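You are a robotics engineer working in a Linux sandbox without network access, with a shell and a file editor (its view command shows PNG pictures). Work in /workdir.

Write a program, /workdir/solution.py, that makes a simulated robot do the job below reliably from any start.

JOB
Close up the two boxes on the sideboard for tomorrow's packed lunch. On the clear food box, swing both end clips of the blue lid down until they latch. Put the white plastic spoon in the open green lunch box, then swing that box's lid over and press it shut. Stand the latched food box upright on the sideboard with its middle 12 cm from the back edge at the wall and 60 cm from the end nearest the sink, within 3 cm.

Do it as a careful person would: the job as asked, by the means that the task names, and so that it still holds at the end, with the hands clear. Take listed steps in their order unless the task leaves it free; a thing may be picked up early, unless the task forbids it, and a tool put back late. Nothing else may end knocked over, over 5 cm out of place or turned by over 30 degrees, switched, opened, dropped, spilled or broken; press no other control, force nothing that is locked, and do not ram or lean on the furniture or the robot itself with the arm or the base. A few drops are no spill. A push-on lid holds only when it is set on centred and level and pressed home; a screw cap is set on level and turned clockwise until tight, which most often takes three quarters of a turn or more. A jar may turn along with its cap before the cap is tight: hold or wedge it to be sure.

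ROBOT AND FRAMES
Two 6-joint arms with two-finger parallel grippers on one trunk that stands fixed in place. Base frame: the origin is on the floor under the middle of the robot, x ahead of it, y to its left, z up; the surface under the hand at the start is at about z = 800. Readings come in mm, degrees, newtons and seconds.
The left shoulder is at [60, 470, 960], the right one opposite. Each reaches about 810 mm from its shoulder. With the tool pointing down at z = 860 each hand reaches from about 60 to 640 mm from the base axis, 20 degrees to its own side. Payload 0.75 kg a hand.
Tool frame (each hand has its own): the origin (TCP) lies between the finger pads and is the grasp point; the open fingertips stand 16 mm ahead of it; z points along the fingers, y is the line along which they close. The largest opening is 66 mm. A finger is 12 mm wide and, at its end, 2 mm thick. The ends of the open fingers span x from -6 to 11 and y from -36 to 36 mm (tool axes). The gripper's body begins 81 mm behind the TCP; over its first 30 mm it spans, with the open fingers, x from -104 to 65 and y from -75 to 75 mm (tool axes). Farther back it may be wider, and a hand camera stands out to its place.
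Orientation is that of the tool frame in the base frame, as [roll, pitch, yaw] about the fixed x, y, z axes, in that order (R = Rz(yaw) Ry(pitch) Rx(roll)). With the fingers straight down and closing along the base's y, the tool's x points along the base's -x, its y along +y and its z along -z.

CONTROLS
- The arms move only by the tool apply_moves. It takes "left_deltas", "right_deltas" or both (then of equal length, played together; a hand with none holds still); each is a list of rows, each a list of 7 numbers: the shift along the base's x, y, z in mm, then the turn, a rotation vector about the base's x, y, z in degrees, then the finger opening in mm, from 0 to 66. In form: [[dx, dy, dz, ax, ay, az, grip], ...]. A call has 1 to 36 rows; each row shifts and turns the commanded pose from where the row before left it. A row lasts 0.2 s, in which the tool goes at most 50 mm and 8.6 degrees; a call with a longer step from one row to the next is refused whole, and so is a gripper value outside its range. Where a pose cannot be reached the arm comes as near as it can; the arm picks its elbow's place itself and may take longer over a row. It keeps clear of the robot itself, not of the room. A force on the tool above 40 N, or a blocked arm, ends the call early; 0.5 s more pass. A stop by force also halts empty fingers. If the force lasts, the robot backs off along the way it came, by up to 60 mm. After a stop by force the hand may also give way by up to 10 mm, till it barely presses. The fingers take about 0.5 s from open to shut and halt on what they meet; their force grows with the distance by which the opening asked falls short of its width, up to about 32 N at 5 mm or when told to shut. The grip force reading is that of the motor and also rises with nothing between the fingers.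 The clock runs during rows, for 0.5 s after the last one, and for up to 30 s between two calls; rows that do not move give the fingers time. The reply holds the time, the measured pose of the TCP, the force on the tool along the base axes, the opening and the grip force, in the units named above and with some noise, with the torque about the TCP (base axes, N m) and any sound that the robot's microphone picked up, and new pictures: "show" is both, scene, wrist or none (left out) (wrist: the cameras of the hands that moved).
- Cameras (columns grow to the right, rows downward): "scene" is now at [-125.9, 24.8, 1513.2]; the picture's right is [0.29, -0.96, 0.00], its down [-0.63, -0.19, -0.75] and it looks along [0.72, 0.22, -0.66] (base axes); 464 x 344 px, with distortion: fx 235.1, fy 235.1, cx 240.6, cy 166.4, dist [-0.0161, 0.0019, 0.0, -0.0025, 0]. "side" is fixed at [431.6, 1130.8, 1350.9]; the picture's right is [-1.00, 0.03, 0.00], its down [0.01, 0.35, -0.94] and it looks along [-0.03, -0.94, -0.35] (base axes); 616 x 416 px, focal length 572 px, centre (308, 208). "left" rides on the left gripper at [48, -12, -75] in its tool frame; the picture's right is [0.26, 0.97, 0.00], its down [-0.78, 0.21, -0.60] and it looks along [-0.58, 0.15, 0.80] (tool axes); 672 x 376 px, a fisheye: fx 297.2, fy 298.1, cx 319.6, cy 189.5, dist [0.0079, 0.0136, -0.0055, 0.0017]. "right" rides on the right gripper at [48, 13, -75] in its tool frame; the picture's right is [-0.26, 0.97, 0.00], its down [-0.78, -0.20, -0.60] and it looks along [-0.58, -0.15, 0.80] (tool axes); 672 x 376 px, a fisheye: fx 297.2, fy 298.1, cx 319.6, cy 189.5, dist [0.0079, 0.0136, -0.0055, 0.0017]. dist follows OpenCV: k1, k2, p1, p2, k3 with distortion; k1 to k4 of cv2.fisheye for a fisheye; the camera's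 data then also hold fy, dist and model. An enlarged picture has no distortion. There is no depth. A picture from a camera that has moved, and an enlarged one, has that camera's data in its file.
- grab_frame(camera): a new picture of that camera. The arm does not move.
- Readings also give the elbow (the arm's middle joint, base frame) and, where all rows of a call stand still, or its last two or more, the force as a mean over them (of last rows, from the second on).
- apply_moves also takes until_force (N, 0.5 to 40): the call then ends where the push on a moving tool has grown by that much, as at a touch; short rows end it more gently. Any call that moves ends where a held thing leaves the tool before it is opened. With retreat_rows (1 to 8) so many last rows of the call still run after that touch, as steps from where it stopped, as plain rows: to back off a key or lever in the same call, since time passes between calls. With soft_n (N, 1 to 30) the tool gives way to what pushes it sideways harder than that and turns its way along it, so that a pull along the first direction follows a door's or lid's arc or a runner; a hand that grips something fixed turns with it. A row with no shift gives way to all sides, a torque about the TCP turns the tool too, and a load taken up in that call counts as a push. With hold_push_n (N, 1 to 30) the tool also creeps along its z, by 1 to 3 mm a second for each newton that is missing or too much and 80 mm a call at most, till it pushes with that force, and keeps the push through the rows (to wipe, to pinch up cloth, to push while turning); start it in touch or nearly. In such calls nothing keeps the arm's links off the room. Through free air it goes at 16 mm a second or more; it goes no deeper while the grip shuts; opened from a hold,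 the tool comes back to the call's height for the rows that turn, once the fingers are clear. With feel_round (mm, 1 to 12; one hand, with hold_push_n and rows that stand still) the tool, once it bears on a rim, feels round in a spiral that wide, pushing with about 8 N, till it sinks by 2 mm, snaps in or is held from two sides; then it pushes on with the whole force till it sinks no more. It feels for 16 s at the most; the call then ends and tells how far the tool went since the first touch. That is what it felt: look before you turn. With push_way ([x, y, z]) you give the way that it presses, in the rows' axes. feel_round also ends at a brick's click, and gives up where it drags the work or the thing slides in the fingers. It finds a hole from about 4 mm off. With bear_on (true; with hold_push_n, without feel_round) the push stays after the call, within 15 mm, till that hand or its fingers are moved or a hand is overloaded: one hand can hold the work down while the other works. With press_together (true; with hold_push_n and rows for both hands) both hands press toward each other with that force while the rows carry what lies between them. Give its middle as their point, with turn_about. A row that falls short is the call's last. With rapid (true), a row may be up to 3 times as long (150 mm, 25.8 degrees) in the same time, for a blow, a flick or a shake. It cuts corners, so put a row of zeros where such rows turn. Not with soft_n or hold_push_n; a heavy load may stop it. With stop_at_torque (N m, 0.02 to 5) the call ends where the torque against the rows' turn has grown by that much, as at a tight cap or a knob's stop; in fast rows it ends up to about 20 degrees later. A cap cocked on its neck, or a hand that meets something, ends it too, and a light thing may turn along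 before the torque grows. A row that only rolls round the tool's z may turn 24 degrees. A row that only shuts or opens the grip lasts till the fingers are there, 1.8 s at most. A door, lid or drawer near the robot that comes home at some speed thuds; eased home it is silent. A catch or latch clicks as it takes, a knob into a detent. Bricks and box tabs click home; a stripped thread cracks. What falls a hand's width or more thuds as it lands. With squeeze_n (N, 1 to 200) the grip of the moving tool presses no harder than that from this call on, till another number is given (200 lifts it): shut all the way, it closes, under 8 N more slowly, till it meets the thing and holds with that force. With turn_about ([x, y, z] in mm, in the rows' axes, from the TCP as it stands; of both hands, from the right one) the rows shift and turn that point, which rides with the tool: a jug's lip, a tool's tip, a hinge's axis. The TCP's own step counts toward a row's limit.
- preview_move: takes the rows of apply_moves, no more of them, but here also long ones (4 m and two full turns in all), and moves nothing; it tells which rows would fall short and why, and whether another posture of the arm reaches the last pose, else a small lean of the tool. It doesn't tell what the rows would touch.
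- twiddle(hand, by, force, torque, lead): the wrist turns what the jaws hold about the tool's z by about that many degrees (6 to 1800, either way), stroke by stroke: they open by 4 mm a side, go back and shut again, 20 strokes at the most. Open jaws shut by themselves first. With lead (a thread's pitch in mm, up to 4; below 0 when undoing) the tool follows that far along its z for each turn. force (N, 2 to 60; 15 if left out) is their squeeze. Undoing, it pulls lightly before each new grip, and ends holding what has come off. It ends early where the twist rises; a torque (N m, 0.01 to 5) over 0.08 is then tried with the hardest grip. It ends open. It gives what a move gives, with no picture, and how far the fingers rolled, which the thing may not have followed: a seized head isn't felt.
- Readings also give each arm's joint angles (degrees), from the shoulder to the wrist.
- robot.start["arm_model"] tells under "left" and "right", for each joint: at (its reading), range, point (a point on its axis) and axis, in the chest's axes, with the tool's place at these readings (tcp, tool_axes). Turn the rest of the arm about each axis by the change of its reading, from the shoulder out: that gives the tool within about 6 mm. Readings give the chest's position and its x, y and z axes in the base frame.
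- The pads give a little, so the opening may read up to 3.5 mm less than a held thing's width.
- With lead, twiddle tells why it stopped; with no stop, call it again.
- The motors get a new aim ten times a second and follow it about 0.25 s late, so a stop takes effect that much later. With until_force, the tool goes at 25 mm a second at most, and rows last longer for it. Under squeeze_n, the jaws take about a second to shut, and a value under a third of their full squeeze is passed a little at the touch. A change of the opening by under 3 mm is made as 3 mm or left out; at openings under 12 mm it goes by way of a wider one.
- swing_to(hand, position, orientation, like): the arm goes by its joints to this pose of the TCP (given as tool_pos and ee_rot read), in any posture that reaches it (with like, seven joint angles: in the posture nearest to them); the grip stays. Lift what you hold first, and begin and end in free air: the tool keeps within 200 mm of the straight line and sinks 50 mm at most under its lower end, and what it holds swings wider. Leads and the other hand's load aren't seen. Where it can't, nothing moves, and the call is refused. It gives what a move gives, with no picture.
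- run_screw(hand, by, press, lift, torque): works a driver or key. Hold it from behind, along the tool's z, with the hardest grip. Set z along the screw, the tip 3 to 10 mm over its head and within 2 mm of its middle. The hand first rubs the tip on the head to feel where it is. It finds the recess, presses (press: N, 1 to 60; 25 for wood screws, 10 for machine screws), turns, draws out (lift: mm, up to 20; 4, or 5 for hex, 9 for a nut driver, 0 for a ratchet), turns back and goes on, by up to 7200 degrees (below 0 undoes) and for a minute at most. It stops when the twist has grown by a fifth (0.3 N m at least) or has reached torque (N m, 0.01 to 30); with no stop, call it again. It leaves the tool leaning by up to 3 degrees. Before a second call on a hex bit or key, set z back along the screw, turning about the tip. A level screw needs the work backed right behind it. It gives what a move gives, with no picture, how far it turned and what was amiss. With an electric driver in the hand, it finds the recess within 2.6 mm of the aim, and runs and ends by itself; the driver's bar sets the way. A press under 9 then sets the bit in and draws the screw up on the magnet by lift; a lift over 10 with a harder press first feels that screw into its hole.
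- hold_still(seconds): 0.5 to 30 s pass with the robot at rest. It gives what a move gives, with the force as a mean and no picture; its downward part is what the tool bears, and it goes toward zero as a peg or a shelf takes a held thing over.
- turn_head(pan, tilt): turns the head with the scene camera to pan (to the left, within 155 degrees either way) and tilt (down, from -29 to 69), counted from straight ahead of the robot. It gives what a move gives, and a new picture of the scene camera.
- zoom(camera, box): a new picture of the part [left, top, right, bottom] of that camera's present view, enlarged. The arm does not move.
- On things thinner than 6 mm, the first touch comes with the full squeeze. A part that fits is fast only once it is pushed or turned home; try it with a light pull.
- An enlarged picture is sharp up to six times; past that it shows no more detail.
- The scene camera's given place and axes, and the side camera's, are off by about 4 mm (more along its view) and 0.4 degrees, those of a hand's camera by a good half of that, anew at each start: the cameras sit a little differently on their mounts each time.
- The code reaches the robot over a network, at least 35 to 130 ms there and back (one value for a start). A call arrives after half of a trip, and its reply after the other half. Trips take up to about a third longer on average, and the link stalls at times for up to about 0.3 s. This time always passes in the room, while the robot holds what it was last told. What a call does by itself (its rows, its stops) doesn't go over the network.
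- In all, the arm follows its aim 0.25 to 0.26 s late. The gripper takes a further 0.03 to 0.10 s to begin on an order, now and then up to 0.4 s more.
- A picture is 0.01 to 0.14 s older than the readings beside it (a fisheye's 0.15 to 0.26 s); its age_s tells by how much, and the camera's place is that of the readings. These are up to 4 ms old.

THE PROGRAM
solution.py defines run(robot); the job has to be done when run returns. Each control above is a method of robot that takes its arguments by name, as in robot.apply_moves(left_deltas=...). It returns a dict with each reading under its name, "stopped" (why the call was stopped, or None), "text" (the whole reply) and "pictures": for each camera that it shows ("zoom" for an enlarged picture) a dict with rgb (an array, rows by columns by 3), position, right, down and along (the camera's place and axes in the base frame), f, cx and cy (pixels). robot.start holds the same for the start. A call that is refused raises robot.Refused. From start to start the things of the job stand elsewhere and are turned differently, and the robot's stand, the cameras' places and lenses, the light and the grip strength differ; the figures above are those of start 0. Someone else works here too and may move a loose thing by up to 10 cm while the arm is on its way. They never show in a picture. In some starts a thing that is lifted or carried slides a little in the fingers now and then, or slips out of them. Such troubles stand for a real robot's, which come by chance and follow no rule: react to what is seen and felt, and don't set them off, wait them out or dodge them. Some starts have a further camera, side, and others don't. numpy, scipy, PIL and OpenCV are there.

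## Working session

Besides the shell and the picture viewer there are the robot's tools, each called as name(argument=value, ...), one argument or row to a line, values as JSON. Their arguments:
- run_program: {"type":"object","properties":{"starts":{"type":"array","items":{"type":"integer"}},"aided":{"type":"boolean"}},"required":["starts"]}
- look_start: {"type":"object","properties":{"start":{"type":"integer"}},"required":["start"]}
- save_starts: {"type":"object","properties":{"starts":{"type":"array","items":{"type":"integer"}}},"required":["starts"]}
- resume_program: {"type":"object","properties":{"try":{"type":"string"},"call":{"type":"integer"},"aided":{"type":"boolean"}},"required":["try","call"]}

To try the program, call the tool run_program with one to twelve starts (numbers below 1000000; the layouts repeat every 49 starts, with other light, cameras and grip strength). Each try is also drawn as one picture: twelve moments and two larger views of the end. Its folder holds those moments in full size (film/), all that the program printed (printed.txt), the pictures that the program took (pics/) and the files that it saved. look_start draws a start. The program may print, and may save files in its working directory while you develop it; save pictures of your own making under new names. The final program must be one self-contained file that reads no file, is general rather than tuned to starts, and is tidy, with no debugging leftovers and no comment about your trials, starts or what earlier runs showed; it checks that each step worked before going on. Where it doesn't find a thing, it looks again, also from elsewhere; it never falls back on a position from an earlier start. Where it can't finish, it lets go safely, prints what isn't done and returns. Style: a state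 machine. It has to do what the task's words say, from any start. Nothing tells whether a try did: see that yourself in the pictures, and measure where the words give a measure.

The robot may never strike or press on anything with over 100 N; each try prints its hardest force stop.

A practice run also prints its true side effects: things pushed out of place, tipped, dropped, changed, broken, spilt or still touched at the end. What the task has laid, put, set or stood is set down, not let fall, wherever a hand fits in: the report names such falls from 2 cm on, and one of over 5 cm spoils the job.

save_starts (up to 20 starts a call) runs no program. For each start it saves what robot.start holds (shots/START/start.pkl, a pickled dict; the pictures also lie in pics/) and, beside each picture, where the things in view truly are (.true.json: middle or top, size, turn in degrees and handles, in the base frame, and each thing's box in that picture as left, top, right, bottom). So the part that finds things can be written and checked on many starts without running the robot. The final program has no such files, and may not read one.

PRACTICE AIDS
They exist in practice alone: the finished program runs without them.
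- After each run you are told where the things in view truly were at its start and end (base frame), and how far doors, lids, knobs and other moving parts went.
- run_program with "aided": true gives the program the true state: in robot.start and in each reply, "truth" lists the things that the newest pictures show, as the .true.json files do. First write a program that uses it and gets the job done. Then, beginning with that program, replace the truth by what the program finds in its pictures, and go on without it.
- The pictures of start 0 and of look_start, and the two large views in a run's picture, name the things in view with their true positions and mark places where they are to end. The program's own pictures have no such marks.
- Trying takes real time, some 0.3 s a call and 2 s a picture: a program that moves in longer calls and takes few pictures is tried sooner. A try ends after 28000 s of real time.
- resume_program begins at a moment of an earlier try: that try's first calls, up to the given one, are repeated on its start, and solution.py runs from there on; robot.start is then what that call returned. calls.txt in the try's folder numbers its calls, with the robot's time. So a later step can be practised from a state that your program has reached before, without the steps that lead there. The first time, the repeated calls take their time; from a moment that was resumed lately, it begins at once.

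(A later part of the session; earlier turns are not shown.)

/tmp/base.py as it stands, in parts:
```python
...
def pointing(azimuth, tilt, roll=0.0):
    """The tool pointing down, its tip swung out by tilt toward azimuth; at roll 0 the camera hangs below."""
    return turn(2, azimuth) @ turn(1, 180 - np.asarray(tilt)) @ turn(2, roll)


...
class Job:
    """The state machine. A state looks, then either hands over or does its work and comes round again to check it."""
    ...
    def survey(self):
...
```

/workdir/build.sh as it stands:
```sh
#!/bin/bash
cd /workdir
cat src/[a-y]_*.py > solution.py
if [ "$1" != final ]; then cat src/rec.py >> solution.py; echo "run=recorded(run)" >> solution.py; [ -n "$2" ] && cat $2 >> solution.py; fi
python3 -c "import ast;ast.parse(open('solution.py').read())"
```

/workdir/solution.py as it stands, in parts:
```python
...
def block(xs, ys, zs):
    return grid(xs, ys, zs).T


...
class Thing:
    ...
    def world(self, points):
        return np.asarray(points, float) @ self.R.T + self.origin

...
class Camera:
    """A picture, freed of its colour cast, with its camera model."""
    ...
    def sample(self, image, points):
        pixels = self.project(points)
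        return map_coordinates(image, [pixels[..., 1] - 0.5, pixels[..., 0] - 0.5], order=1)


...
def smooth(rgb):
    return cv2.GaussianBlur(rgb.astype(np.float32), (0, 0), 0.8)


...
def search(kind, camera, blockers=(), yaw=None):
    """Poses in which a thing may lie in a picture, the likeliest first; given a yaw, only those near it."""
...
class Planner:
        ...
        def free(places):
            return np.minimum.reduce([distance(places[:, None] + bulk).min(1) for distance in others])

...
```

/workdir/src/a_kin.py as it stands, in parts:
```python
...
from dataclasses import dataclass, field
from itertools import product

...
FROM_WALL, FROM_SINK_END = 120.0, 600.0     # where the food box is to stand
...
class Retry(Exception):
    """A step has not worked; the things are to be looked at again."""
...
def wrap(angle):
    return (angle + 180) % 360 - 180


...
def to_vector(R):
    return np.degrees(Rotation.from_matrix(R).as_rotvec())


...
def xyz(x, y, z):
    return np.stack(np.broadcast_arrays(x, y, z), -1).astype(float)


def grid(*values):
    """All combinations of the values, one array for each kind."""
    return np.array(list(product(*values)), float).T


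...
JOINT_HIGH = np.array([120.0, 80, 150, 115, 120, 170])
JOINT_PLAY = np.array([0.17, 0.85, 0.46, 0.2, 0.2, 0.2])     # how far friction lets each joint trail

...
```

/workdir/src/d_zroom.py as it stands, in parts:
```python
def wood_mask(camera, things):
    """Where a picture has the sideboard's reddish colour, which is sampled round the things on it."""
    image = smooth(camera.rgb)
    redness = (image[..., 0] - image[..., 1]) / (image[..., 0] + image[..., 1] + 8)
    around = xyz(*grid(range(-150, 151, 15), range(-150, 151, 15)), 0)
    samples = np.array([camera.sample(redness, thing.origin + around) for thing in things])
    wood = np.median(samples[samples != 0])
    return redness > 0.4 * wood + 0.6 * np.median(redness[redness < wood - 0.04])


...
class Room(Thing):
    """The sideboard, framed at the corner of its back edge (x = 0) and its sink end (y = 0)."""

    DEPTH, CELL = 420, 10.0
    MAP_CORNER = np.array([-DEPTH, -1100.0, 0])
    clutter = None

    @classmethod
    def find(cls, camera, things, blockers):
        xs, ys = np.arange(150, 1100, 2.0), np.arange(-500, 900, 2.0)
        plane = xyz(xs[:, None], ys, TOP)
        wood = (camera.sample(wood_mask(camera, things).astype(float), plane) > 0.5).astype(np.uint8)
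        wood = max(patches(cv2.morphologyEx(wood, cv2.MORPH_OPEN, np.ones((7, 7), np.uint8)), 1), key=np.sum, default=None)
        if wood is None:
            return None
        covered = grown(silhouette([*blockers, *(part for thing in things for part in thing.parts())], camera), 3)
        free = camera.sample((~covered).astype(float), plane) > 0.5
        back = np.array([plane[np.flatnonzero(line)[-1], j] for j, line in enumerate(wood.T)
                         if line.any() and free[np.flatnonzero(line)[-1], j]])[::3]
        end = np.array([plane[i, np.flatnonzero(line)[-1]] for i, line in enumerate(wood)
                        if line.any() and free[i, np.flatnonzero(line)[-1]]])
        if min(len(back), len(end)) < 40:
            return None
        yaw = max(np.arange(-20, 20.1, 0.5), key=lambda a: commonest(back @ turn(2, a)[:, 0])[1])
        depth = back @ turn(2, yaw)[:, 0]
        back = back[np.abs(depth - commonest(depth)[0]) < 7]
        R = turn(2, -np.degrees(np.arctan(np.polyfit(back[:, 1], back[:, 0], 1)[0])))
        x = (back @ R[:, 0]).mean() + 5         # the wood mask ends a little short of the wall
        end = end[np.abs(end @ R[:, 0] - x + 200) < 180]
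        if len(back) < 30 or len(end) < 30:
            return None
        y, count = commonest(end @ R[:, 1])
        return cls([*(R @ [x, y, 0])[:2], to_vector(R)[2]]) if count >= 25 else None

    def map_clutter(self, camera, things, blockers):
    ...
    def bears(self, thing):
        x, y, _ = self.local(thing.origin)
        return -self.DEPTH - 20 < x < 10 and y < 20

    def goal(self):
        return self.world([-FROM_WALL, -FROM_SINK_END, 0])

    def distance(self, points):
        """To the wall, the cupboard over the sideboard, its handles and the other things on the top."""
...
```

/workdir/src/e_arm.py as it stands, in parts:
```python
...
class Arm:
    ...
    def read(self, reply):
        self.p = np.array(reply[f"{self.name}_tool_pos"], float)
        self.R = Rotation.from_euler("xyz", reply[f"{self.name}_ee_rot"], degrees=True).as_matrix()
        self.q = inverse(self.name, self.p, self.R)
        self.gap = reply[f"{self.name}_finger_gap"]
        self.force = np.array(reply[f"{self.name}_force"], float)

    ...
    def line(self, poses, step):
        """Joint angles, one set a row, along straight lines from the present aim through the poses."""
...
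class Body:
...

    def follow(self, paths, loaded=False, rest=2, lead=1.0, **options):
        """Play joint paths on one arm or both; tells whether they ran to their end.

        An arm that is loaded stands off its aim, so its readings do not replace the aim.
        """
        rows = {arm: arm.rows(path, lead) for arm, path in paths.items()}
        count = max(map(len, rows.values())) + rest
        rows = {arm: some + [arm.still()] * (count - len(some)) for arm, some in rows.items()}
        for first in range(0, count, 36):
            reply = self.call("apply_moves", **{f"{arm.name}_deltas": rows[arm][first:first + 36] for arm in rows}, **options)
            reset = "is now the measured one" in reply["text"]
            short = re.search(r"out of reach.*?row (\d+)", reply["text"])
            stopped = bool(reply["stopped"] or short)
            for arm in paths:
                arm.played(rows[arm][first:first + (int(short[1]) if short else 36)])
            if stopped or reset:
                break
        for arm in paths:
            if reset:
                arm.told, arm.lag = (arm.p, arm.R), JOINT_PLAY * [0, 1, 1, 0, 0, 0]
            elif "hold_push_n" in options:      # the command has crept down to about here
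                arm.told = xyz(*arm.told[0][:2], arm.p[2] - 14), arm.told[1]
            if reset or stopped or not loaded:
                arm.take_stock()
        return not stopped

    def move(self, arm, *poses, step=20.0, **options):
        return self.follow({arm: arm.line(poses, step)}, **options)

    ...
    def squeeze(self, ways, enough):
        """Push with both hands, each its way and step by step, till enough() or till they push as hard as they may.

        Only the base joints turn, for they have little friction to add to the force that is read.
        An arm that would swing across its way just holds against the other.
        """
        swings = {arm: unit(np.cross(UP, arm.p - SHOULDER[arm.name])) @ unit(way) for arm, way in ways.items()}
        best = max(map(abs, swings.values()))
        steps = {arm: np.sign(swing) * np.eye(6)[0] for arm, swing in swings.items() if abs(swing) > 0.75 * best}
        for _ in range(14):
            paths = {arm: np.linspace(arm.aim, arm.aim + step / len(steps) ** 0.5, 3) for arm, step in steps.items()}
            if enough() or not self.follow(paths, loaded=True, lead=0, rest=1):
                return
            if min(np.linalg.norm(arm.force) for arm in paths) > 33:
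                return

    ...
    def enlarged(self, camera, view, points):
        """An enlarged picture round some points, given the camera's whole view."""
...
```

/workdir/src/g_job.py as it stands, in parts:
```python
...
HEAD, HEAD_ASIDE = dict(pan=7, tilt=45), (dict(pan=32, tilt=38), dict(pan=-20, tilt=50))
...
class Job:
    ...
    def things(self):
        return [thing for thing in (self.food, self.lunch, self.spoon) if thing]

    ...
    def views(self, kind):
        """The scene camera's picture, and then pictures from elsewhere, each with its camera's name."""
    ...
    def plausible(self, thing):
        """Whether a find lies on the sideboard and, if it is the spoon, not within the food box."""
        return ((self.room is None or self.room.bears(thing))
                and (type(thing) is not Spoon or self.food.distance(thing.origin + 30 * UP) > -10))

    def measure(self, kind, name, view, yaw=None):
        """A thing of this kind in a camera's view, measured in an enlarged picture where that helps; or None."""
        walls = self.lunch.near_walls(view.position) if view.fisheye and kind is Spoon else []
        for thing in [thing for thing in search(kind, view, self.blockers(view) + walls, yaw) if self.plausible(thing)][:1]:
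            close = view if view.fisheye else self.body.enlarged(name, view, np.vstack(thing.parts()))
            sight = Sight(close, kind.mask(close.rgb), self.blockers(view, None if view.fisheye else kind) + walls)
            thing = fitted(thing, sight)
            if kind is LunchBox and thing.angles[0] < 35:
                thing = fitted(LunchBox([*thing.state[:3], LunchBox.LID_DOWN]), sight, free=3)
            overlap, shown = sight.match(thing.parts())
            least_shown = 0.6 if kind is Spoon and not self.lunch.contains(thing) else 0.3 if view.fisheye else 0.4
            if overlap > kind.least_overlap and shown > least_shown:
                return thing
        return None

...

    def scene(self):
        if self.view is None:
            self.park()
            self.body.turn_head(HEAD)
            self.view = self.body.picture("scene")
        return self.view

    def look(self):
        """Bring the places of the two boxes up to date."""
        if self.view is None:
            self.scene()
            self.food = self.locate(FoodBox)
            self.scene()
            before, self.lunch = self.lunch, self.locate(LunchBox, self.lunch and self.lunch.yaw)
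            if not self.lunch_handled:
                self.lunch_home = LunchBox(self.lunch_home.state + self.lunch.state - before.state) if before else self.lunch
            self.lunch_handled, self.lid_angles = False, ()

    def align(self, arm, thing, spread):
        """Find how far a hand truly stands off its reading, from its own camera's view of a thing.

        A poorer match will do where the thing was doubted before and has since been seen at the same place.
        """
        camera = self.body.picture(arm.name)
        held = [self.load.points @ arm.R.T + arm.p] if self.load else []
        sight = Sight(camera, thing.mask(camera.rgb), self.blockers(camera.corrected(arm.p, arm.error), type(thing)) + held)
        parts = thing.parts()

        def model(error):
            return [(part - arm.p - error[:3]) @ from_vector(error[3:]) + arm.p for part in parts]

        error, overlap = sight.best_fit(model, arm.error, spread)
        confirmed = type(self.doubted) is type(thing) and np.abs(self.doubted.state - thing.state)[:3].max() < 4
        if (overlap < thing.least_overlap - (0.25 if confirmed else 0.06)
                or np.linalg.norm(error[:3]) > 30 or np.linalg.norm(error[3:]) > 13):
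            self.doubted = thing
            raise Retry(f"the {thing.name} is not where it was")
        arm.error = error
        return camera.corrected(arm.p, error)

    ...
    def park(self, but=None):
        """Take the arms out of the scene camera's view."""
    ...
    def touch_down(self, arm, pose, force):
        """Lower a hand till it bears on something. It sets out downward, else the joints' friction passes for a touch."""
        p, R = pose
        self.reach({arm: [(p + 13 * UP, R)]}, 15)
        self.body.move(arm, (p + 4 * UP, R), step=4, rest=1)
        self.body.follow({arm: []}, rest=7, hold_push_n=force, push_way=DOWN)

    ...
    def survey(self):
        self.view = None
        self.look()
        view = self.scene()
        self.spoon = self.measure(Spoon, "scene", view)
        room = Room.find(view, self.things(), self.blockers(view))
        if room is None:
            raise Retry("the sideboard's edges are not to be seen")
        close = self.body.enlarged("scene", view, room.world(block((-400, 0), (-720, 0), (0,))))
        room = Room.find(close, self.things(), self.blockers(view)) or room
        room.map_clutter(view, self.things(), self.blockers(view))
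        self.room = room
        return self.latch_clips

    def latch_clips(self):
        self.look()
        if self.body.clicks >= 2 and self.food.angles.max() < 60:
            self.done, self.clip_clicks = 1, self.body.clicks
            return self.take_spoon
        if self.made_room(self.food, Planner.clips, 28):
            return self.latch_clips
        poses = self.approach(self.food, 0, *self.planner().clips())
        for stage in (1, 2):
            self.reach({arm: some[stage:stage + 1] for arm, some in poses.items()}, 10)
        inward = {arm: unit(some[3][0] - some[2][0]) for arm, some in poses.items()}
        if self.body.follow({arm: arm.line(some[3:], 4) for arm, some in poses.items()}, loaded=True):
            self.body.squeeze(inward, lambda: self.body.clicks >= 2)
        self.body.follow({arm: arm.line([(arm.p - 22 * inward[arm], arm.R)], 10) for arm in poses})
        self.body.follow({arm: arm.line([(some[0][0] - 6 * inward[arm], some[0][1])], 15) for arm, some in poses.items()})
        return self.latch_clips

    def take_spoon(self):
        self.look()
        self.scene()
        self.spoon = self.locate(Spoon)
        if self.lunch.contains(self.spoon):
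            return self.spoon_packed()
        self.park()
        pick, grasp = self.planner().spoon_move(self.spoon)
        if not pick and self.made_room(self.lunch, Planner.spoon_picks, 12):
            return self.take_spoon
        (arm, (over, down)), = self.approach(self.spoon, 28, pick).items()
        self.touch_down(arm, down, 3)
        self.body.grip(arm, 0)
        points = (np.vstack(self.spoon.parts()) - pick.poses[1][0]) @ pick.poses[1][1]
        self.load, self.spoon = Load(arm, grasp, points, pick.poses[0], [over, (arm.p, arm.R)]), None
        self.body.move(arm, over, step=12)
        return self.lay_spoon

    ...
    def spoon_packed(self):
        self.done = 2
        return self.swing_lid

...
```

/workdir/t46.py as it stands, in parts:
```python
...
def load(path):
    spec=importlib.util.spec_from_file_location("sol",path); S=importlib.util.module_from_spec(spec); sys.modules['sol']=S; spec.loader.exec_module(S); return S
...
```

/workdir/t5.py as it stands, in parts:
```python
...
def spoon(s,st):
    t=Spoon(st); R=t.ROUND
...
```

run_program(
  starts=[356],
  aided=true,
)

```text
start 356: the program ran to its end; ended at 54 s after 14 calls; force stops 0; side effects: none; picture: runs/038_start356/film.png
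truly, at the start (base frame, mm): left food box clip middle [550.0, -267.0, 863.0], turned to 100.0 degrees (shut 0.0, open 100.0); right food box clip middle [550.0, -73.0, 863.0], turned to 100.0 degrees (shut 0.0, open 100.0); plastic spoon middle [455.0, 92.0, 806.0], turned 118.0 degrees; lunch box middle [654.0, 73.0, 821.0], turned 152.0 degrees; lunch box lid middle [601.0, -25.0, 910.0], turned to 105.0 degrees (shut 0.0, open 105.0); food box middle [550.0, -170.0, 830.0], turned 90.0 degrees; sideboard top top [588.0, -250.0, 800.0], turned -90.0 degrees; lid middle [550.0, -170.0, 859.0], turned 90.0 degrees
truly, at the end (base frame, mm): left food box clip middle [550.0, -267.0, 863.0], turned to 100.0 degrees (shut 0.0, open 100.0); right food box clip middle [550.0, -73.0, 863.0], turned to 100.0 degrees (shut 0.0, open 100.0); plastic spoon middle [455.0, 92.0, 806.0], turned 118.0 degrees; lunch box middle [654.0, 73.0, 821.0], turned 152.0 degrees; lunch box lid middle [601.0, -25.0, 910.0], turned to 105.0 degrees (shut 0.0, open 105.0); food box middle [550.0, -170.0, 830.0], turned 90.0 degrees; sideboard top top [588.0, -250.0, 800.0], turned -90.0 degrees; cereal bowl middle [700.0, 370.0, 834.0], turned 90.0 degrees
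truly, parts that move: left food box clip turns from 0 (shut) to 100 (open) degrees: 100 at the start, 100 to 100 on the way, 100 at the end; right food box clip turns from 0 (shut) to 100 (open) degrees: 100 at the start, 100 to 100 on the way, 100 at the end; lunch box lid turns from 0 (shut) to 105 (open) degrees: 105 at the start, 105 to 105 on the way, 105 at the end; kettle switch turns from 0 (shut) to 14 (open) degrees: 0 at the start, 0 to 0 on the way, 0 at the end
```

```bash
cd /workdir && cat runs/$(ls runs | tail -1)/out.txt; cp old/final_031.py solution.py
```

```text
[-20.  62.  21.   0.  72.  -0.] [-21.  20.  91.   0.  44.  -1.]
32 1 far True [674. 244. 953.] elbow 20 [-35.  13.  -7.] gone 187
32 1 near True [497. 306. 965.] elbow 91 [18. -6.  1.] gone 188
15 1 far True [674. 245. 950.] elbow 22 [17. -7.  8.] gone 187
15 1 near True [500. 305. 969.] elbow 90 [18. -6.  2.] gone 185
6 1 far True [670. 246. 955.] elbow 26 [-34.  11.  -8.] gone 181
6 1 near True [500. 304. 963.] elbow 90 [17. -6.  2.] gone 180
15 0 far True [673. 244. 963.] elbow 20 [-34.  13.  -8.] gone 183
15 0 near True [501. 306. 953.] elbow 90 [18. -7.  1.] gone 183
32 1 far True [671. 244. 961.] elbow 23 [-35.  13.  -9.] gone 181
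32 1 near True [499. 305. 964.] elbow 90 [17. -5.  1.] gone 183
15 1 far True [671. 246. 956.] elbow 23 [-35.  12.  -8.] gone 182
15 1 near True [500. 304. 964.] elbow 90 [17. -6.  2.] gone 181
```

```bash
cd /workdir && cp -r src old/src_ctx7_start && python3 - <<'E'
import re
def sub(f,a,b,n=1):
    s=open('src/'+f).read(); assert s.count(a)==n,(f,a,s.count(a)); open('src/'+f,'w').write(s.replace(a,b))
sub('a_kin.py','from itertools import product','from itertools import islice, product')
sub('d_zroom.py','''    """Where a picture has the sideboard's reddish colour, which is sampled round the things on it."""
    image = smooth(camera.rgb)
    redness = (image[..., 0] - image[..., 1]) / (image[..., 0] + image[..., 1] + 8)
    around = xyz(*grid(range(-150, 151, 15), range(-150, 151, 15)), 0)
    samples = np.array([camera.sample(redness, thing.origin + around) for thing in things])
    wood = np.median(samples[samples != 0])
''','''    """Where a picture has the sideboard's reddish colour, which is that of the redder samples round the things on it."""
    red, green, blue = np.moveaxis(smooth(camera.rgb), -1, 0)
    redness = (red - green - 0.15 * (green - blue)) / (red + green + 8)
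    around = xyz(*grid(range(-150, 151, 15), range(-200, 201, 15)), 0)
    samples = np.array([camera.sample(redness, thing.origin + around) for thing in things])
    wood = np.percentile(samples[samples != 0], 80)
''')
sub('d_zroom.py','''    clutter = None
''','''    clutter = np.full((1, 1, 1), 1000.0)        # distances to the other things on the top, once they are mapped
''')
sub('d_zroom.py','''        back = np.array([plane[np.flatnonzero(line)[-1], j] for j, line in enumerate(wood.T)
''','''        free[-1] = free[:, -1] = False
        back = np.array([plane[np.flatnonzero(line)[-1], j] for j, line in enumerate(wood.T)
''')
sub('d_zroom.py','''        return cls([*(R @ [x, y, 0])[:2], to_vector(R)[2]]) if count >= 25 else None
''','''        room = cls([*(R @ [x, y, 0])[:2], to_vector(R)[2]])
        return room if count >= 25 and all(map(room.bears, things)) else None
''')
sub('d_zroom.py','''    def goal(self):
''','''    def work_area(self):
        return self.world(block((20 - self.DEPTH, 0), (-FROM_SINK_END - 120, 0), (0,)))

    def goal(self):
''')
sub('e_arm.py','''    def follow(self, paths, loaded=False, rest=2, lead=1.0, **options):''','''    def play(self, paths, loaded=False, rest=2, lead=1.0, **options):''')
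sub('e_arm.py','''    def move(self, arm, *poses''','''    def follow(self, paths, **options):
        """Like play; but friction alone can read as a stop on a stretched arm, so that goes on as long as it gets on."""
        for _ in range(5):
            before = {arm: arm.p for arm in paths}
            if self.play(paths, **options):
                return True
            if not any(arm.q[2] < STRETCHED and np.linalg.norm(arm.p - p) > 4 for arm, p in before.items()):
                break
            paths = {arm: path[np.abs(path - arm.q).sum(1).argmin():] for arm, path in paths.items()}
        return False

    def move(self, arm, *poses''')
sub('e_arm.py','not self.follow(paths, loaded=True, lead=0, rest=1)','not self.play(paths, loaded=True, lead=0, rest=1)')
sub('a_kin.py','''JOINT_PLAY = ''','''STRETCHED = 55.0    # an elbow that is bent less than this magnifies the friction in the force reading
JOINT_PLAY = ''')
sub('g_job.py','self.body.follow({arm: []}','self.body.play({arm: []}',2)
sub('g_job.py','if self.body.follow({arm: arm.line(some[3:], 4)','if self.body.play({arm: arm.line(some[3:], 4)')
sub('g_job.py','''    def measure(self, kind, name, view, yaw=None):
''','''    def finds(self, kind, name, view, blockers, yaw):
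        """The likeliest finds in a camera's view; the slender spoon is first sought in an enlarged picture."""
        closer = [self.body.enlarged(name, view, self.room.work_area())] if kind is Spoon and not view.fisheye else []
        for picture in [*closer, view]:
            yield from islice(filter(self.plausible, search(kind, picture, blockers, yaw)), 1)

    def measure(self, kind, name, view, yaw=None):
''')
sub('g_job.py','''        for thing in [thing for thing in search(kind, view, self.blockers(view) + walls, yaw) if self.plausible(thing)][:1]:
''','''        for thing in self.finds(kind, name, view, self.blockers(view) + walls, yaw):
''')
sub('g_job.py','''    def scene(self):
''','''    def find_room(self):
        """The sideboard, once a whole and an enlarged picture agree on its edges."""
        for name, view in islice(self.views(Room), 1 + len(HEAD_ASIDE)):
            if view is not self.view:
                self.view = None
            blockers, boxes = self.blockers(view), (self.food, self.lunch)
            rough = Room.find(view, boxes, blockers)
            room = rough and Room.find(self.body.enlarged(name, view, rough.work_area()), boxes, blockers)
            if room and np.linalg.norm(room.goal() - rough.goal()) < 20:
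                return room
        raise Retry("the sideboard's edges are not to be seen")

    def map_clutter(self):
        view = self.scene()
        self.room.map_clutter(view, self.things(), self.blockers(view))

    def scene(self):
''')
s=open('src/g_job.py').read()
a=s.index('        view = self.scene()\n        self.spoon = self.measure(Spoon, "scene", view)'); b=s.index('        return self.latch_clips\n\n    def latch_clips')
s=s[:a]+'''        self.scene()
        self.room = self.find_room()
        self.spoon = self.measure(Spoon, "scene", self.scene())
        self.map_clutter()
'''+s[b:]
open('src/g_job.py','w').write(s)
sub('g_job.py','''            return self.spoon_packed()
        self.park()
''','''            return self.spoon_packed()
        self.map_clutter()
''')
sub('g_job.py','''        if (overlap < thing.least_overlap - (0.25 if confirmed else 0.06)
                or np.linalg.norm(error[:3]) > 30 or np.linalg.norm(error[3:]) > 13):
''','''        least_overlap, most_shift = (thing.least_overlap - 0.25, 45) if confirmed else (thing.least_overlap - 0.06, 30)
        if overlap < least_overlap or np.linalg.norm(error[:3]) > most_shift or np.linalg.norm(error[3:]) > 13:
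''')
E
./build.sh final && cp solution.py /tmp/new.py && cp old/final_031.py solution.py && diff old/final_031.py /tmp/new.py | grep -c '^[<>]'
cat > t50.py <<'E'
from t47 import *
import time
S=load('/tmp/new.py'); dz=[]; bad=[]; sp=[]; t0=time.time()
for d,c,z,th,bl,room in P:
    if d['kind']!='parked': continue
    c=S.Camera(d['pic']); th=[type_(t.state) for type_,t in zip((S.FoodBox,S.LunchBox,S.Spoon),th)]
    r=S.Room.find(c,th[:2],bl); r2=z and S.Room.find(z,th[:2],bl)
    if not r or not r2: bad.append((d['start'],r and r.state,r2 and r2.state,z is None))
    else: dz.append(np.linalg.norm(r.goal()-r2.goal()))
    if z is None or not r: continue
    row=[]
    for cam in(z,c):
        f=[t for t in S.search(S.Spoon,cam,bl) if r.bears(t) and th[0].distance(t.origin+30*S.UP)>-10]
        row.append(np.linalg.norm(f[0].origin-th[2].origin)+abs(S.wrap(f[0].yaw-th[2].yaw)) if f else np.nan)
    if not np.max(row)<32: print(d['start'],np.round(row))
print('room',np.percentile(dz,[50,90,100]),bad,time.time()-t0)
E
python3 t50.py
```

```text
86
73
127 [ 8. nan]
232 [ 4. nan]
323 [ 6. nan]
356 [ 5. nan]
room [3.    4.413 7.03 ] [(301, array([680.69 , 537.668,  -0.333]), None, True)] 123.52250790596008
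```

```bash
cd /workdir && python3 - <<'E'
s=open('src/g_job.py').read()
a='''    def map_clutter(self):
        view = self.scene()
'''
assert a in s
open('src/g_job.py','w').write(s.replace(a,'''    def map_clutter(self):
        self.look()
        view = self.scene()
'''))
E
./build.sh && python3 -c "import solution"
```

```text
(no output)
```

run_program(
  starts=[301,356,77,1029,1004,1013,1036,1042],
  aided=true,
)

```text
start 301: the program ran to its end; ended at 217 s after 105 calls; force stops 0; side effects: none; picture: runs/039_start301/film.png
truly, at the start (base frame, mm): left food box clip middle [450.0, -167.0, 863.0], turned to 100.0 degrees (shut 0.0, open 100.0); right food box clip middle [450.0, 28.0, 863.0], turned to 100.0 degrees (shut 0.0, open 100.0); plastic spoon middle [368.0, 388.0, 806.0], turned -2.0 degrees; lunch box middle [559.0, 163.0, 821.0], turned -179.0 degrees; lunch box lid middle [562.0, 51.0, 910.0], turned to 105.0 degrees (shut 0.0, open 105.0); food box middle [450.0, -70.0, 830.0], turned 90.0 degrees; sideboard top top [488.0, -150.0, 800.0], turned -90.0 degrees; napkin middle [450.0, -671.0, 801.0], its own corners [[297.0, -531.0, 801.0], [309.0, -812.0, 802.0], [593.0, -805.0, 801.0], [581.0, -524.0, 801.0]], 100% lying open; lid middle [450.0, -70.0, 859.0], turned 90.0 degrees; lid middle [598.0, -450.0, 907.0], turned -95.0 degrees; dial middle [640.0, -570.0, 848.0], turned to 0.0 degrees (shut 0.0, open 355.0); kitchen timer middle [640.0, -570.0, 817.0], turned 90.0 degrees; tea tin middle [598.0, -450.0, 856.0], turned -95.0 degrees
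truly, at the end (base frame, mm): left food box clip middle [573.0, -138.0, 852.0], turned to 0.0 degrees (shut 0.0, open 100.0); right food box clip middle [565.0, 32.0, 852.0], turned to 0.0 degrees (shut 0.0, open 100.0); plastic spoon middle [557.0, 151.0, 810.0], turned 20.0 degrees; lunch box middle [560.0, 162.0, 822.0], turned -178.0 degrees; lunch box lid middle [560.0, 165.0, 867.0], turned to -0.0 degrees (shut 0.0, open 105.0); food box middle [569.0, -53.0, 830.0], turned 93.0 degrees; sideboard top top [488.0, -150.0, 800.0], turned -90.0 degrees; lid middle [598.0, -450.0, 907.0], turned -95.0 degrees; napkin middle [450.0, -671.0, 801.0], its own corners [[297.0, -531.0, 801.0], [309.0, -812.0, 802.0], [593.0, -805.0, 801.0], [581.0, -524.0, 801.0]], 100% lying open; tea tin middle [598.0, -450.0, 856.0], turned -95.0 degrees; cereal bowl middle [600.0, 470.0, 834.0], turned 90.0 degrees; fragrant rice box middle [598.0, -310.0, 885.0], turned -90.0 degrees; dial middle [640.0, -570.0, 848.0], turned to 0.0 degrees (shut 0.0, open 355.0); kitchen timer middle [640.0, -570.0, 817.0], turned 90.0 degrees
truly, parts that move: left food box clip turns from 0 (shut) to 100 (open) degrees: 100 at the start, -0 to 100 on the way, 0 at the end; right food box clip turns from 0 (shut) to 100 (open) degrees: 100 at the start, -0 to 100 on the way, 0 at the end; lunch box lid turns from 0 (shut) to 105 (open) degrees: 105 at the start, -0 to 105 on the way, -0 at the end; dial turns from 0 (shut) to 355 (open) degrees: 0 at the start, 0 to 0 on the way, 0 at the end; top sideboard drawer slides from 0 (shut) to 308 (open) mm: 0 at the start, 0 to 0 on the way, 0 at the end; left sideboard door turns from 0 (shut) to 108 (open) degrees: 0 at the start, 0 to 0 on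 the way, 0 at the end

start 356: the program ran to its end; ended at 222 s after 106 calls; force stops 0; side effects: none; picture: runs/039_start356/film.png
truly, at the start (base frame, mm): left food box clip middle [550.0, -267.0, 863.0], turned to 100.0 degrees (shut 0.0, open 100.0); right food box clip middle [550.0, -73.0, 863.0], turned to 100.0 degrees (shut 0.0, open 100.0); plastic spoon middle [455.0, 92.0, 806.0], turned 118.0 degrees; lunch box middle [654.0, 73.0, 821.0], turned 152.0 degrees; lunch box lid middle [601.0, -25.0, 910.0], turned to 105.0 degrees (shut 0.0, open 105.0); food box middle [550.0, -170.0, 830.0], turned 90.0 degrees; sideboard top top [588.0, -250.0, 800.0], turned -90.0 degrees; lid middle [550.0, -170.0, 859.0], turned 90.0 degrees
truly, at the end (base frame, mm): left food box clip middle [677.0, -232.0, 852.0], turned to 0.0 degrees (shut 0.0, open 100.0); right food box clip middle [666.0, -62.0, 852.0], turned to 0.0 degrees (shut 0.0, open 100.0); plastic spoon middle [642.0, 92.0, 810.0], turned 124.0 degrees; lunch box middle [642.0, 78.0, 822.0], turned 155.0 degrees; lunch box lid middle [643.0, 81.0, 867.0], turned to -0.0 degrees (shut 0.0, open 105.0); food box middle [672.0, -147.0, 830.0], turned 94.0 degrees; sideboard top top [588.0, -250.0, 800.0], turned -90.0 degrees; kettle switch middle [401.0, 853.0, 948.0], turned to 0.0 degrees (shut 0.0, open 14.0)
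truly, parts that move: left food box clip turns from 0 (shut) to 100 (open) degrees: 100 at the start, -0 to 100 on the way, 0 at the end; right food box clip turns from 0 (shut) to 100 (open) degrees: 100 at the start, -0 to 100 on the way, 0 at the end; lunch box lid turns from 0 (shut) to 105 (open) degrees: 105 at the start, -0 to 105 on the way, -0 at the end; kettle switch turns from 0 (shut) to 14 (open) degrees: 0 at the start, 0 to 0 on the way, 0 at the end; top sideboard drawer slides from 0 (shut) to 308 (open) mm: 0 at the start, 0 to 0 on the way, 0 at the end; left sideboard door turns from 0 (shut) to 108 (open) degrees: 0 at the start, 0 to 0 on the way, 0 at the end

start 77: the program ran to its end; ended at 274 s after 126 calls; force stops 0; side effects: none; picture: runs/039_start77/film.png
truly, at the start (base frame, mm): left food box clip middle [450.0, -267.0, 863.0], turned to 100.0 degrees (shut 0.0, open 100.0); right food box clip middle [450.0, -73.0, 863.0], turned to 100.0 degrees (shut 0.0, open 100.0); plastic spoon middle [326.0, 66.0, 806.0], turned -71.0 degrees; lunch box middle [480.0, 155.0, 821.0], turned -99.0 degrees; lunch box lid middle [590.0, 138.0, 910.0], turned to 105.0 degrees (shut 0.0, open 105.0); food box middle [450.0, -170.0, 830.0], turned 90.0 degrees; sideboard top top [488.0, -250.0, 800.0], turned -90.0 degrees; lid middle [450.0, -170.0, 859.0], turned 90.0 degrees; left wall cupboard door middle [377.0, -51.0, 1548.0], turned to 0.0 degrees (shut 0.0, open 108.0)
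truly, at the end (base frame, mm): left food box clip middle [555.0, -238.0, 852.0], turned to 0.0 degrees (shut 0.0, open 100.0); right food box clip middle [585.0, -70.0, 852.0], turned to 0.0 degrees (shut 0.0, open 100.0); plastic spoon middle [480.0, 145.0, 810.0], turned 81.0 degrees; lunch box middle [478.0, 149.0, 822.0], turned -99.0 degrees; lunch box lid middle [476.0, 150.0, 867.0], turned to -0.0 degrees (shut 0.0, open 105.0); food box middle [570.0, -154.0, 830.0], turned 80.0 degrees; sideboard top top [488.0, -250.0, 800.0], turned -90.0 degrees; lid middle [598.0, -550.0, 907.0], turned -95.0 degrees; fragrant rice box middle [598.0, -410.0, 885.0], turned -90.0 degrees; tea tin middle [598.0, -550.0, 856.0], turned -95.0 degrees; kettle switch middle [301.0, 853.0, 948.0], turned to 0.0 degrees (shut 0.0, open 14.0); cereal bowl middle [600.0, 370.0, 834.0], turned 90.0 degrees; napkin middle [449.0, -771.0, 801.0], its own corners [[297.0, -631.0, 801.0], [309.0, -912.0, 802.0], [592.0, -906.0, 801.0], [581.0, -624.0, 801.0]], 100% lying open; kettle middle [398.0, 877.0, 1024.0], turned -90.0 degrees
truly, parts that move: left food box clip turns from 0 (shut) to 100 (open) degrees: 100 at the start, 0 to 100 on the way, 0 at the end; right food box clip turns from 0 (shut) to 100 (open) degrees: 100 at the start, -0 to 100 on the way, 0 at the end; lunch box lid turns from 0 (shut) to 105 (open) degrees: 105 at the start, -0 to 105 on the way, -0 at the end; left wall cupboard door turns from 0 (shut) to 108 (open) degrees: 0 at the start, 0 to 0 on the way, 0 at the end; kettle switch turns from 0 (shut) to 14 (open) degrees: 0 at the start, 0 to 0 on the way, 0 at the end; top sideboard drawer slides from 0 (shut) to 308 (open) mm: 0 at the start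, 0 to 0 on the way, 0 at the end; dial turns from 0 (shut) to 355 (open) degrees: 0 at the start, 0 to 0 on the way, 0 at the end; left sideboard door turns from 0 (shut) to 108 (open) degrees: 0 at the start, 0 to 0 on the way, 0 at the end

start 1029: the program ran to its end; ended at 243 s after 122 calls; force stops 0; side effects: none; picture: runs/039_start1029/film.png
truly, at the start (base frame, mm): left food box clip middle [450.0, -167.0, 863.0], turned to 100.0 degrees (shut 0.0, open 100.0); right food box clip middle [450.0, 28.0, 863.0], turned to 100.0 degrees (shut 0.0, open 100.0); plastic spoon middle [382.0, 255.0, 806.0], turned -20.0 degrees; lunch box middle [555.0, 191.0, 821.0], turned -87.0 degrees; lunch box lid middle [667.0, 198.0, 910.0], turned to 105.0 degrees (shut 0.0, open 105.0); food box middle [450.0, -70.0, 830.0], turned 90.0 degrees; lid middle [450.0, -70.0, 859.0], turned 90.0 degrees; fragrant rice box middle [598.0, -310.0, 885.0], turned -90.0 degrees
truly, at the end (base frame, mm): left food box clip middle [591.0, -123.0, 852.0], turned to 0.0 degrees (shut 0.0, open 100.0); right food box clip middle [574.0, 46.0, 852.0], turned to 0.0 degrees (shut 0.0, open 100.0); plastic spoon middle [541.0, 188.0, 810.0], turned 104.0 degrees; lunch box middle [554.0, 190.0, 822.0], turned -86.0 degrees; lunch box lid middle [551.0, 190.0, 867.0], turned to -0.0 degrees (shut 0.0, open 105.0); food box middle [582.0, -38.0, 830.0], turned 96.0 degrees; sideboard top top [488.0, -150.0, 800.0], turned -90.0 degrees; lid middle [598.0, -450.0, 907.0], turned -95.0 degrees; napkin middle [450.0, -671.0, 801.0], its own corners [[297.0, -531.0, 801.0], [309.0, -812.0, 802.0], [593.0, -805.0, 801.0], [581.0, -524.0, 801.0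]], 100% lying open; tea tin middle [598.0, -450.0, 856.0], turned -95.0 degrees; cereal bowl middle [600.0, 470.0, 834.0], turned 90.0 degrees; fragrant rice box middle [598.0, -310.0, 885.0], turned -90.0 degrees; dial middle [640.0, -570.0, 848.0], turned to 0.0 degrees (shut 0.0, open 355.0)
truly, parts that move: left food box clip turns from 0 (shut) to 100 (open) degrees: 100 at the start, -0 to 100 on the way, 0 at the end; right food box clip turns from 0 (shut) to 100 (open) degrees: 100 at the start, -0 to 100 on the way, 0 at the end; lunch box lid turns from 0 (shut) to 105 (open) degrees: 105 at the start, -0 to 105 on the way, -0 at the end; dial turns from 0 (shut) to 355 (open) degrees: 0 at the start, 0 to 0 on the way, 0 at the end; top sideboard drawer slides from 0 (shut) to 308 (open) mm: 0 at the start, 0 to 0 on the way, 0 at the end; left sideboard door turns from 0 (shut) to 108 (open) degrees: 0 at the start, 0 to 0 on the way, 0 at the end

start 1004: the program ran to its end; ended at 200 s after 97 calls; force stops 0; side effects: none; picture: runs/039_start1004/film.png
truly, at the start (base frame, mm): left food box clip middle [450.0, -267.0, 863.0], turned to 100.0 degrees (shut 0.0, open 100.0); right food box clip middle [450.0, -73.0, 863.0], turned to 100.0 degrees (shut 0.0, open 100.0); plastic spoon middle [364.0, 281.0, 806.0], turned -78.0 degrees; lunch box middle [557.0, 78.0, 821.0], turned -13.0 degrees; lunch box lid middle [581.0, 187.0, 910.0], turned to 105.0 degrees (shut 0.0, open 105.0); food box middle [450.0, -170.0, 830.0], turned 90.0 degrees; sideboard top top [488.0, -250.0, 800.0], turned -90.0 degrees; lid middle [450.0, -170.0, 859.0], turned 90.0 degrees; left wall cupboard door middle [377.0, -51.0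, 1548.0], turned to 0.0 degrees (shut 0.0, open 108.0)
truly, at the end (base frame, mm): left food box clip middle [557.0, -239.0, 852.0], turned to 0.0 degrees (shut 0.0, open 100.0); right food box clip middle [587.0, -71.0, 852.0], turned to 0.0 degrees (shut 0.0, open 100.0); plastic spoon middle [534.0, 65.0, 810.0], turned -14.0 degrees; lunch box middle [555.0, 81.0, 821.0], turned -13.0 degrees; lunch box lid middle [555.0, 79.0, 867.0], turned to -0.0 degrees (shut 0.0, open 105.0); food box middle [572.0, -155.0, 830.0], turned 80.0 degrees; sideboard top top [488.0, -250.0, 800.0], turned -90.0 degrees; lid middle [598.0, -550.0, 907.0], turned -95.0 degrees; kettle switch middle [301.0, 853.0, 948.0], turned to 0.0 degrees (shut 0.0, open 14.0); fragrant rice box middle [598.0, -410.0, 885.0], turned -90.0 degrees; tea tin middle [598.0, -550.0, 856.0], turned -95.0 degrees; kettle middle [398.0, 877.0, 1024.0], turned -90.0 degrees; cereal bowl middle [600.0, 370.0, 834.0], turned 90.0 degrees; napkin middle [449.0, -771.0, 801.0], its own corners [[297.0, -631.0, 801.0], [309.0, -912.0, 802.0], [592.0, -906.0, 801.0], [581.0, -624.0, 801.0]], 100% lying open; kettle lid middle [399.0, 905.0, 1125.0], turned to -0.0 degrees (shut 0.0, open 82.0); kettle base middle [398.0, 908.0, 921.0], turned -90.0 degrees
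truly, parts that move: left food box clip turns from 0 (shut) to 100 (open) degrees: 100 at the start, 0 to 100 on the way, 0 at the end; right food box clip turns from 0 (shut) to 100 (open) degrees: 100 at the start, 0 to 100 on the way, 0 at the end; lunch box lid turns from 0 (shut) to 105 (open) degrees: 105 at the start, -0 to 105 on the way, -0 at the end; left wall cupboard door turns from 0 (shut) to 108 (open) degrees: 0 at the start, 0 to 0 on the way, 0 at the end; kettle switch turns from 0 (shut) to 14 (open) degrees: 0 at the start, 0 to 0 on the way, 0 at the end; kettle lid turns from 0 (shut) to 82 (open) degrees: -0 at the start, -0 to -0 on the way, -0 at the end; top sideboard drawer slides from 0 (shut) to 308 (open) mm: 0 at the start, 0 to 0 on the way, 0 at the end; dial turns from 0 (shut) to 355 (open) degrees: 0 at the start, 0 to 0 on the way, 0 at the end

start 1013: the program ran to its end; ended at 227 s after 105 calls; force stops 0; side effects: none; picture: runs/039_start1013/film.png
truly, at the start (base frame, mm): left food box clip middle [450.0, -167.0, 863.0], turned to 100.0 degrees (shut 0.0, open 100.0); right food box clip middle [450.0, 27.0, 863.0], turned to 100.0 degrees (shut 0.0, open 100.0); plastic spoon middle [321.0, 157.0, 806.0], turned 105.0 degrees; lunch box middle [548.0, 240.0, 821.0], turned 92.0 degrees; lunch box lid middle [436.0, 236.0, 910.0], turned to 105.0 degrees (shut 0.0, open 105.0); food box middle [450.0, -70.0, 830.0], turned 90.0 degrees; sideboard top top [488.0, -150.0, 800.0], turned -90.0 degrees; napkin middle [449.0, -671.0, 801.0], its own corners [[297.0, -531.0, 801.0], [309.0, -812.0, 802.0], [592.0, -806.0, 801.0], [581.0, -524.0, 801.0]], 100% lying open; lid middle [450.0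, -70.0, 859.0], turned 90.0 degrees; lid middle [598.0, -450.0, 907.0], turned -95.0 degrees; dial middle [640.0, -570.0, 848.0], turned to 0.0 degrees (shut 0.0, open 355.0); kitchen timer middle [640.0, -570.0, 817.0], turned 90.0 degrees; tea tin middle [598.0, -450.0, 856.0], turned -95.0 degrees
truly, at the end (base frame, mm): left food box clip middle [582.0, -133.0, 852.0], turned to 0.0 degrees (shut 0.0, open 100.0); right food box clip middle [574.0, 37.0, 852.0], turned to 0.0 degrees (shut 0.0, open 100.0); plastic spoon middle [549.0, 238.0, 810.0], turned 111.0 degrees; lunch box middle [547.0, 240.0, 822.0], turned 92.0 degrees; lunch box lid middle [550.0, 240.0, 867.0], turned to -0.0 degrees (shut 0.0, open 105.0); food box middle [578.0, -48.0, 830.0], turned 93.0 degrees; sideboard top top [488.0, -150.0, 800.0], turned -90.0 degrees; lid middle [598.0, -450.0, 907.0], turned -95.0 degrees; napkin middle [449.0, -671.0, 801.0], its own corners [[297.0, -531.0, 801.0], [309.0, -812.0, 802.0], [592.0, -806.0, 801.0], [581.0, -524.0, 801.0]], 100% lying open; cereal bowl middle [600.0, 470.0, 834.0], turned 90.0 degrees; tea tin middle [598.0, -450.0, 856.0], turned -95.0 degrees; fragrant rice box middle [598.0, -310.0, 885.0], turned -90.0 degrees
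truly, parts that move: left food box clip turns from 0 (shut) to 100 (open) degrees: 100 at the start, -0 to 100 on the way, 0 at the end; right food box clip turns from 0 (shut) to 100 (open) degrees: 100 at the start, -0 to 100 on the way, 0 at the end; lunch box lid turns from 0 (shut) to 105 (open) degrees: 105 at the start, -0 to 105 on the way, -0 at the end; dial turns from 0 (shut) to 355 (open) degrees: 0 at the start, 0 to 0 on the way, 0 at the end; top sideboard drawer slides from 0 (shut) to 308 (open) mm: 0 at the start, 0 to 0 on the way, 0 at the end; left sideboard door turns from 0 (shut) to 108 (open) degrees: 0 at the start, 0 to 0 on the way, 0 at the end

start 1036: the program ran to its end; ended at 206 s after 103 calls; force stops 0; side effects: none; picture: runs/039_start1036/film.png
truly, at the start (base frame, mm): left food box clip middle [450.0, -167.0, 863.0], turned to 100.0 degrees (shut 0.0, open 100.0); right food box clip middle [450.0, 28.0, 863.0], turned to 100.0 degrees (shut 0.0, open 100.0); plastic spoon middle [368.0, 388.0, 806.0], turned -2.0 degrees; lunch box middle [559.0, 163.0, 821.0], turned -179.0 degrees; lunch box lid middle [562.0, 51.0, 910.0], turned to 105.0 degrees (shut 0.0, open 105.0); food box middle [450.0, -70.0, 830.0], turned 90.0 degrees; lid middle [450.0, -70.0, 859.0], turned 90.0 degrees; fragrant rice box middle [598.0, -310.0, 885.0], turned -90.0 degrees
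truly, at the end (base frame, mm): left food box clip middle [582.0, -128.0, 852.0], turned to 0.0 degrees (shut 0.0, open 100.0); right food box clip middle [571.0, 41.0, 852.0], turned to 0.0 degrees (shut 0.0, open 100.0); plastic spoon middle [557.0, 155.0, 810.0], turned 24.0 degrees; lunch box middle [555.0, 166.0, 822.0], turned -177.0 degrees; lunch box lid middle [555.0, 169.0, 867.0], turned to -0.0 degrees (shut 0.0, open 105.0); food box middle [576.0, -44.0, 830.0], turned 94.0 degrees; sideboard top top [488.0, -150.0, 800.0], turned -90.0 degrees; lid middle [598.0, -450.0, 907.0], turned -95.0 degrees; napkin middle [450.0, -671.0, 801.0], its own corners [[297.0, -531.0, 801.0], [309.0, -812.0, 802.0], [593.0, -805.0, 801.0], [581.0, -524.0, 801.0]], 100% lying open; tea tin middle [598.0, -450.0, 856.0], turned -95.0 degrees; cereal bowl middle [600.0, 470.0, 834.0], turned 90.0 degrees; fragrant rice box middle [598.0, -310.0, 885.0], turned -90.0 degrees; dial middle [640.0, -570.0, 848.0], turned to 0.0 degrees (shut 0.0, open 355.0)
truly, parts that move: left food box clip turns from 0 (shut) to 100 (open) degrees: 100 at the start, -0 to 100 on the way, 0 at the end; right food box clip turns from 0 (shut) to 100 (open) degrees: 100 at the start, -0 to 100 on the way, 0 at the end; lunch box lid turns from 0 (shut) to 105 (open) degrees: 105 at the start, -0 to 105 on the way, -0 at the end; dial turns from 0 (shut) to 355 (open) degrees: 0 at the start, 0 to 0 on the way, 0 at the end; top sideboard drawer slides from 0 (shut) to 308 (open) mm: 0 at the start, 0 to 0 on the way, 0 at the end; left sideboard door turns from 0 (shut) to 108 (open) degrees: 0 at the start, 0 to 0 on the way, 0 at the end

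start 1042: the program ran to its end; ended at 278 s after 136 calls; force stops 0; side effects: none; picture: runs/039_start1042/film.png
truly, at the start (base frame, mm): left food box clip middle [550.0, -267.0, 863.0], turned to 100.0 degrees (shut 0.0, open 100.0); right food box clip middle [550.0, -72.0, 863.0], turned to 100.0 degrees (shut 0.0, open 100.0); plastic spoon middle [455.0, 92.0, 806.0], turned 118.0 degrees; lunch box middle [654.0, 73.0, 821.0], turned 152.0 degrees; lunch box lid middle [601.0, -25.0, 910.0], turned to 105.0 degrees (shut 0.0, open 105.0); food box middle [550.0, -170.0, 830.0], turned 90.0 degrees; sideboard top top [588.0, -250.0, 800.0], turned -90.0 degrees; lid middle [550.0, -170.0, 859.0], turned 90.0 degrees
truly, at the end (base frame, mm): left food box clip middle [689.0, -226.0, 852.0], turned to 0.0 degrees (shut 0.0, open 100.0); right food box clip middle [663.0, -58.0, 852.0], turned to 0.0 degrees (shut 0.0, open 100.0); plastic spoon middle [648.0, 85.0, 810.0], turned -178.0 degrees; lunch box middle [656.0, 75.0, 822.0], turned 154.0 degrees; lunch box lid middle [657.0, 78.0, 867.0], turned to -0.0 degrees (shut 0.0, open 105.0); food box middle [676.0, -142.0, 830.0], turned 99.0 degrees; sideboard top top [588.0, -250.0, 800.0], turned -90.0 degrees; kettle switch middle [401.0, 853.0, 948.0], turned to 0.0 degrees (shut 0.0, open 14.0)
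truly, parts that move: left food box clip turns from 0 (shut) to 100 (open) degrees: 100 at the start, -0 to 100 on the way, 0 at the end; right food box clip turns from 0 (shut) to 100 (open) degrees: 100 at the start, -0 to 100 on the way, 0 at the end; lunch box lid turns from 0 (shut) to 105 (open) degrees: 105 at the start, -0 to 105 on the way, -0 at the end; kettle switch turns from 0 (shut) to 14 (open) degrees: 0 at the start, 0 to 0 on the way, 0 at the end; top sideboard drawer slides from 0 (shut) to 308 (open) mm: 0 at the start, 0 to 0 on the way, 0 at the end; left sideboard door turns from 0 (shut) to 108 (open) degrees: 0 at the start, 0 to 0 on the way, 0 at the end
```

```bash
cd /workdir && python3 brief.py 039 | grep -v "^   " | cut -c1-260
cat src/[a-y]_*.py > /tmp/base.py && cat /tmp/base.py - > solution.py <<'E'

def run(robot):
    import sys
    sys.stdout=open('out.txt','w',buffering=1)
    np.set_printoptions(suppress=True,precision=0,linewidth=200)
    job=Job(robot); job.survey(); body=job.body; arm=job.arms['left']
    print('room',job.room.state,job.room.goal(),'spoon',job.spoon.state)
    real=Room.find.__func__
    for skip in (1,2):
        left=[skip]
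        def find(cls,camera,*a):
            left[0]-=1
            return None if left[0]>=0 else real(cls,camera,*a)
        Room.find=classmethod(find); job.scene()
        try: r=job.find_room(); print('fallback',skip,r.state,r.goal())
        except Retry as e: print('fallback',skip,e)
    play=body.play
    def told(paths,**k):
        p0=arm.p; ok=play(paths,**k); print('   play',len(paths[arm]),ok,arm.p,'elbow %.0f'%arm.q[2],arm.force,'gone %.0f'%np.linalg.norm(arm.p-p0)); return ok
    body.play=told
    R=pointing(-20,25)
    body.move(arm,(xyz(500,305,960),R))
    for z,tilt,out in((860,25,640),(850,40,690),(850,10,590),(870,30,668)):
        R=pointing(-20,tilt); far,near=(xyz(out,255,z),R),(xyz(out-150,305,z),R)
        for step in(32,12):
            for pose in(near,far): print(z,step,body.move(arm,pose,step=step))
E
```

```text
039_start1004 <#26 click> <#28 click> <#79p12 click> [The job is done.]
039_start1013 <#35 click> <#38 click> <#86p12 click> [The job is done.]
039_start1029 <#25 click> <#26 click> <#89p12 click> [The job is done.]
039_start1036 <#36 click> <#37 click> <#85p12 click> [The job is done.]
039_start1042 <#39 click> <#42 click> <#91p20 click> [The job is done.]
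039_start301 <#37 click> <#40 click> <#87p12 click> [The job is done.]
039_start356 <#37 click, click> <#86p12 click> [The job is done.]
039_start77 <#20 click> <#23 click> [Looking again: the lunch box is not where it was.] <#94p12 click> [The job is done.]
```

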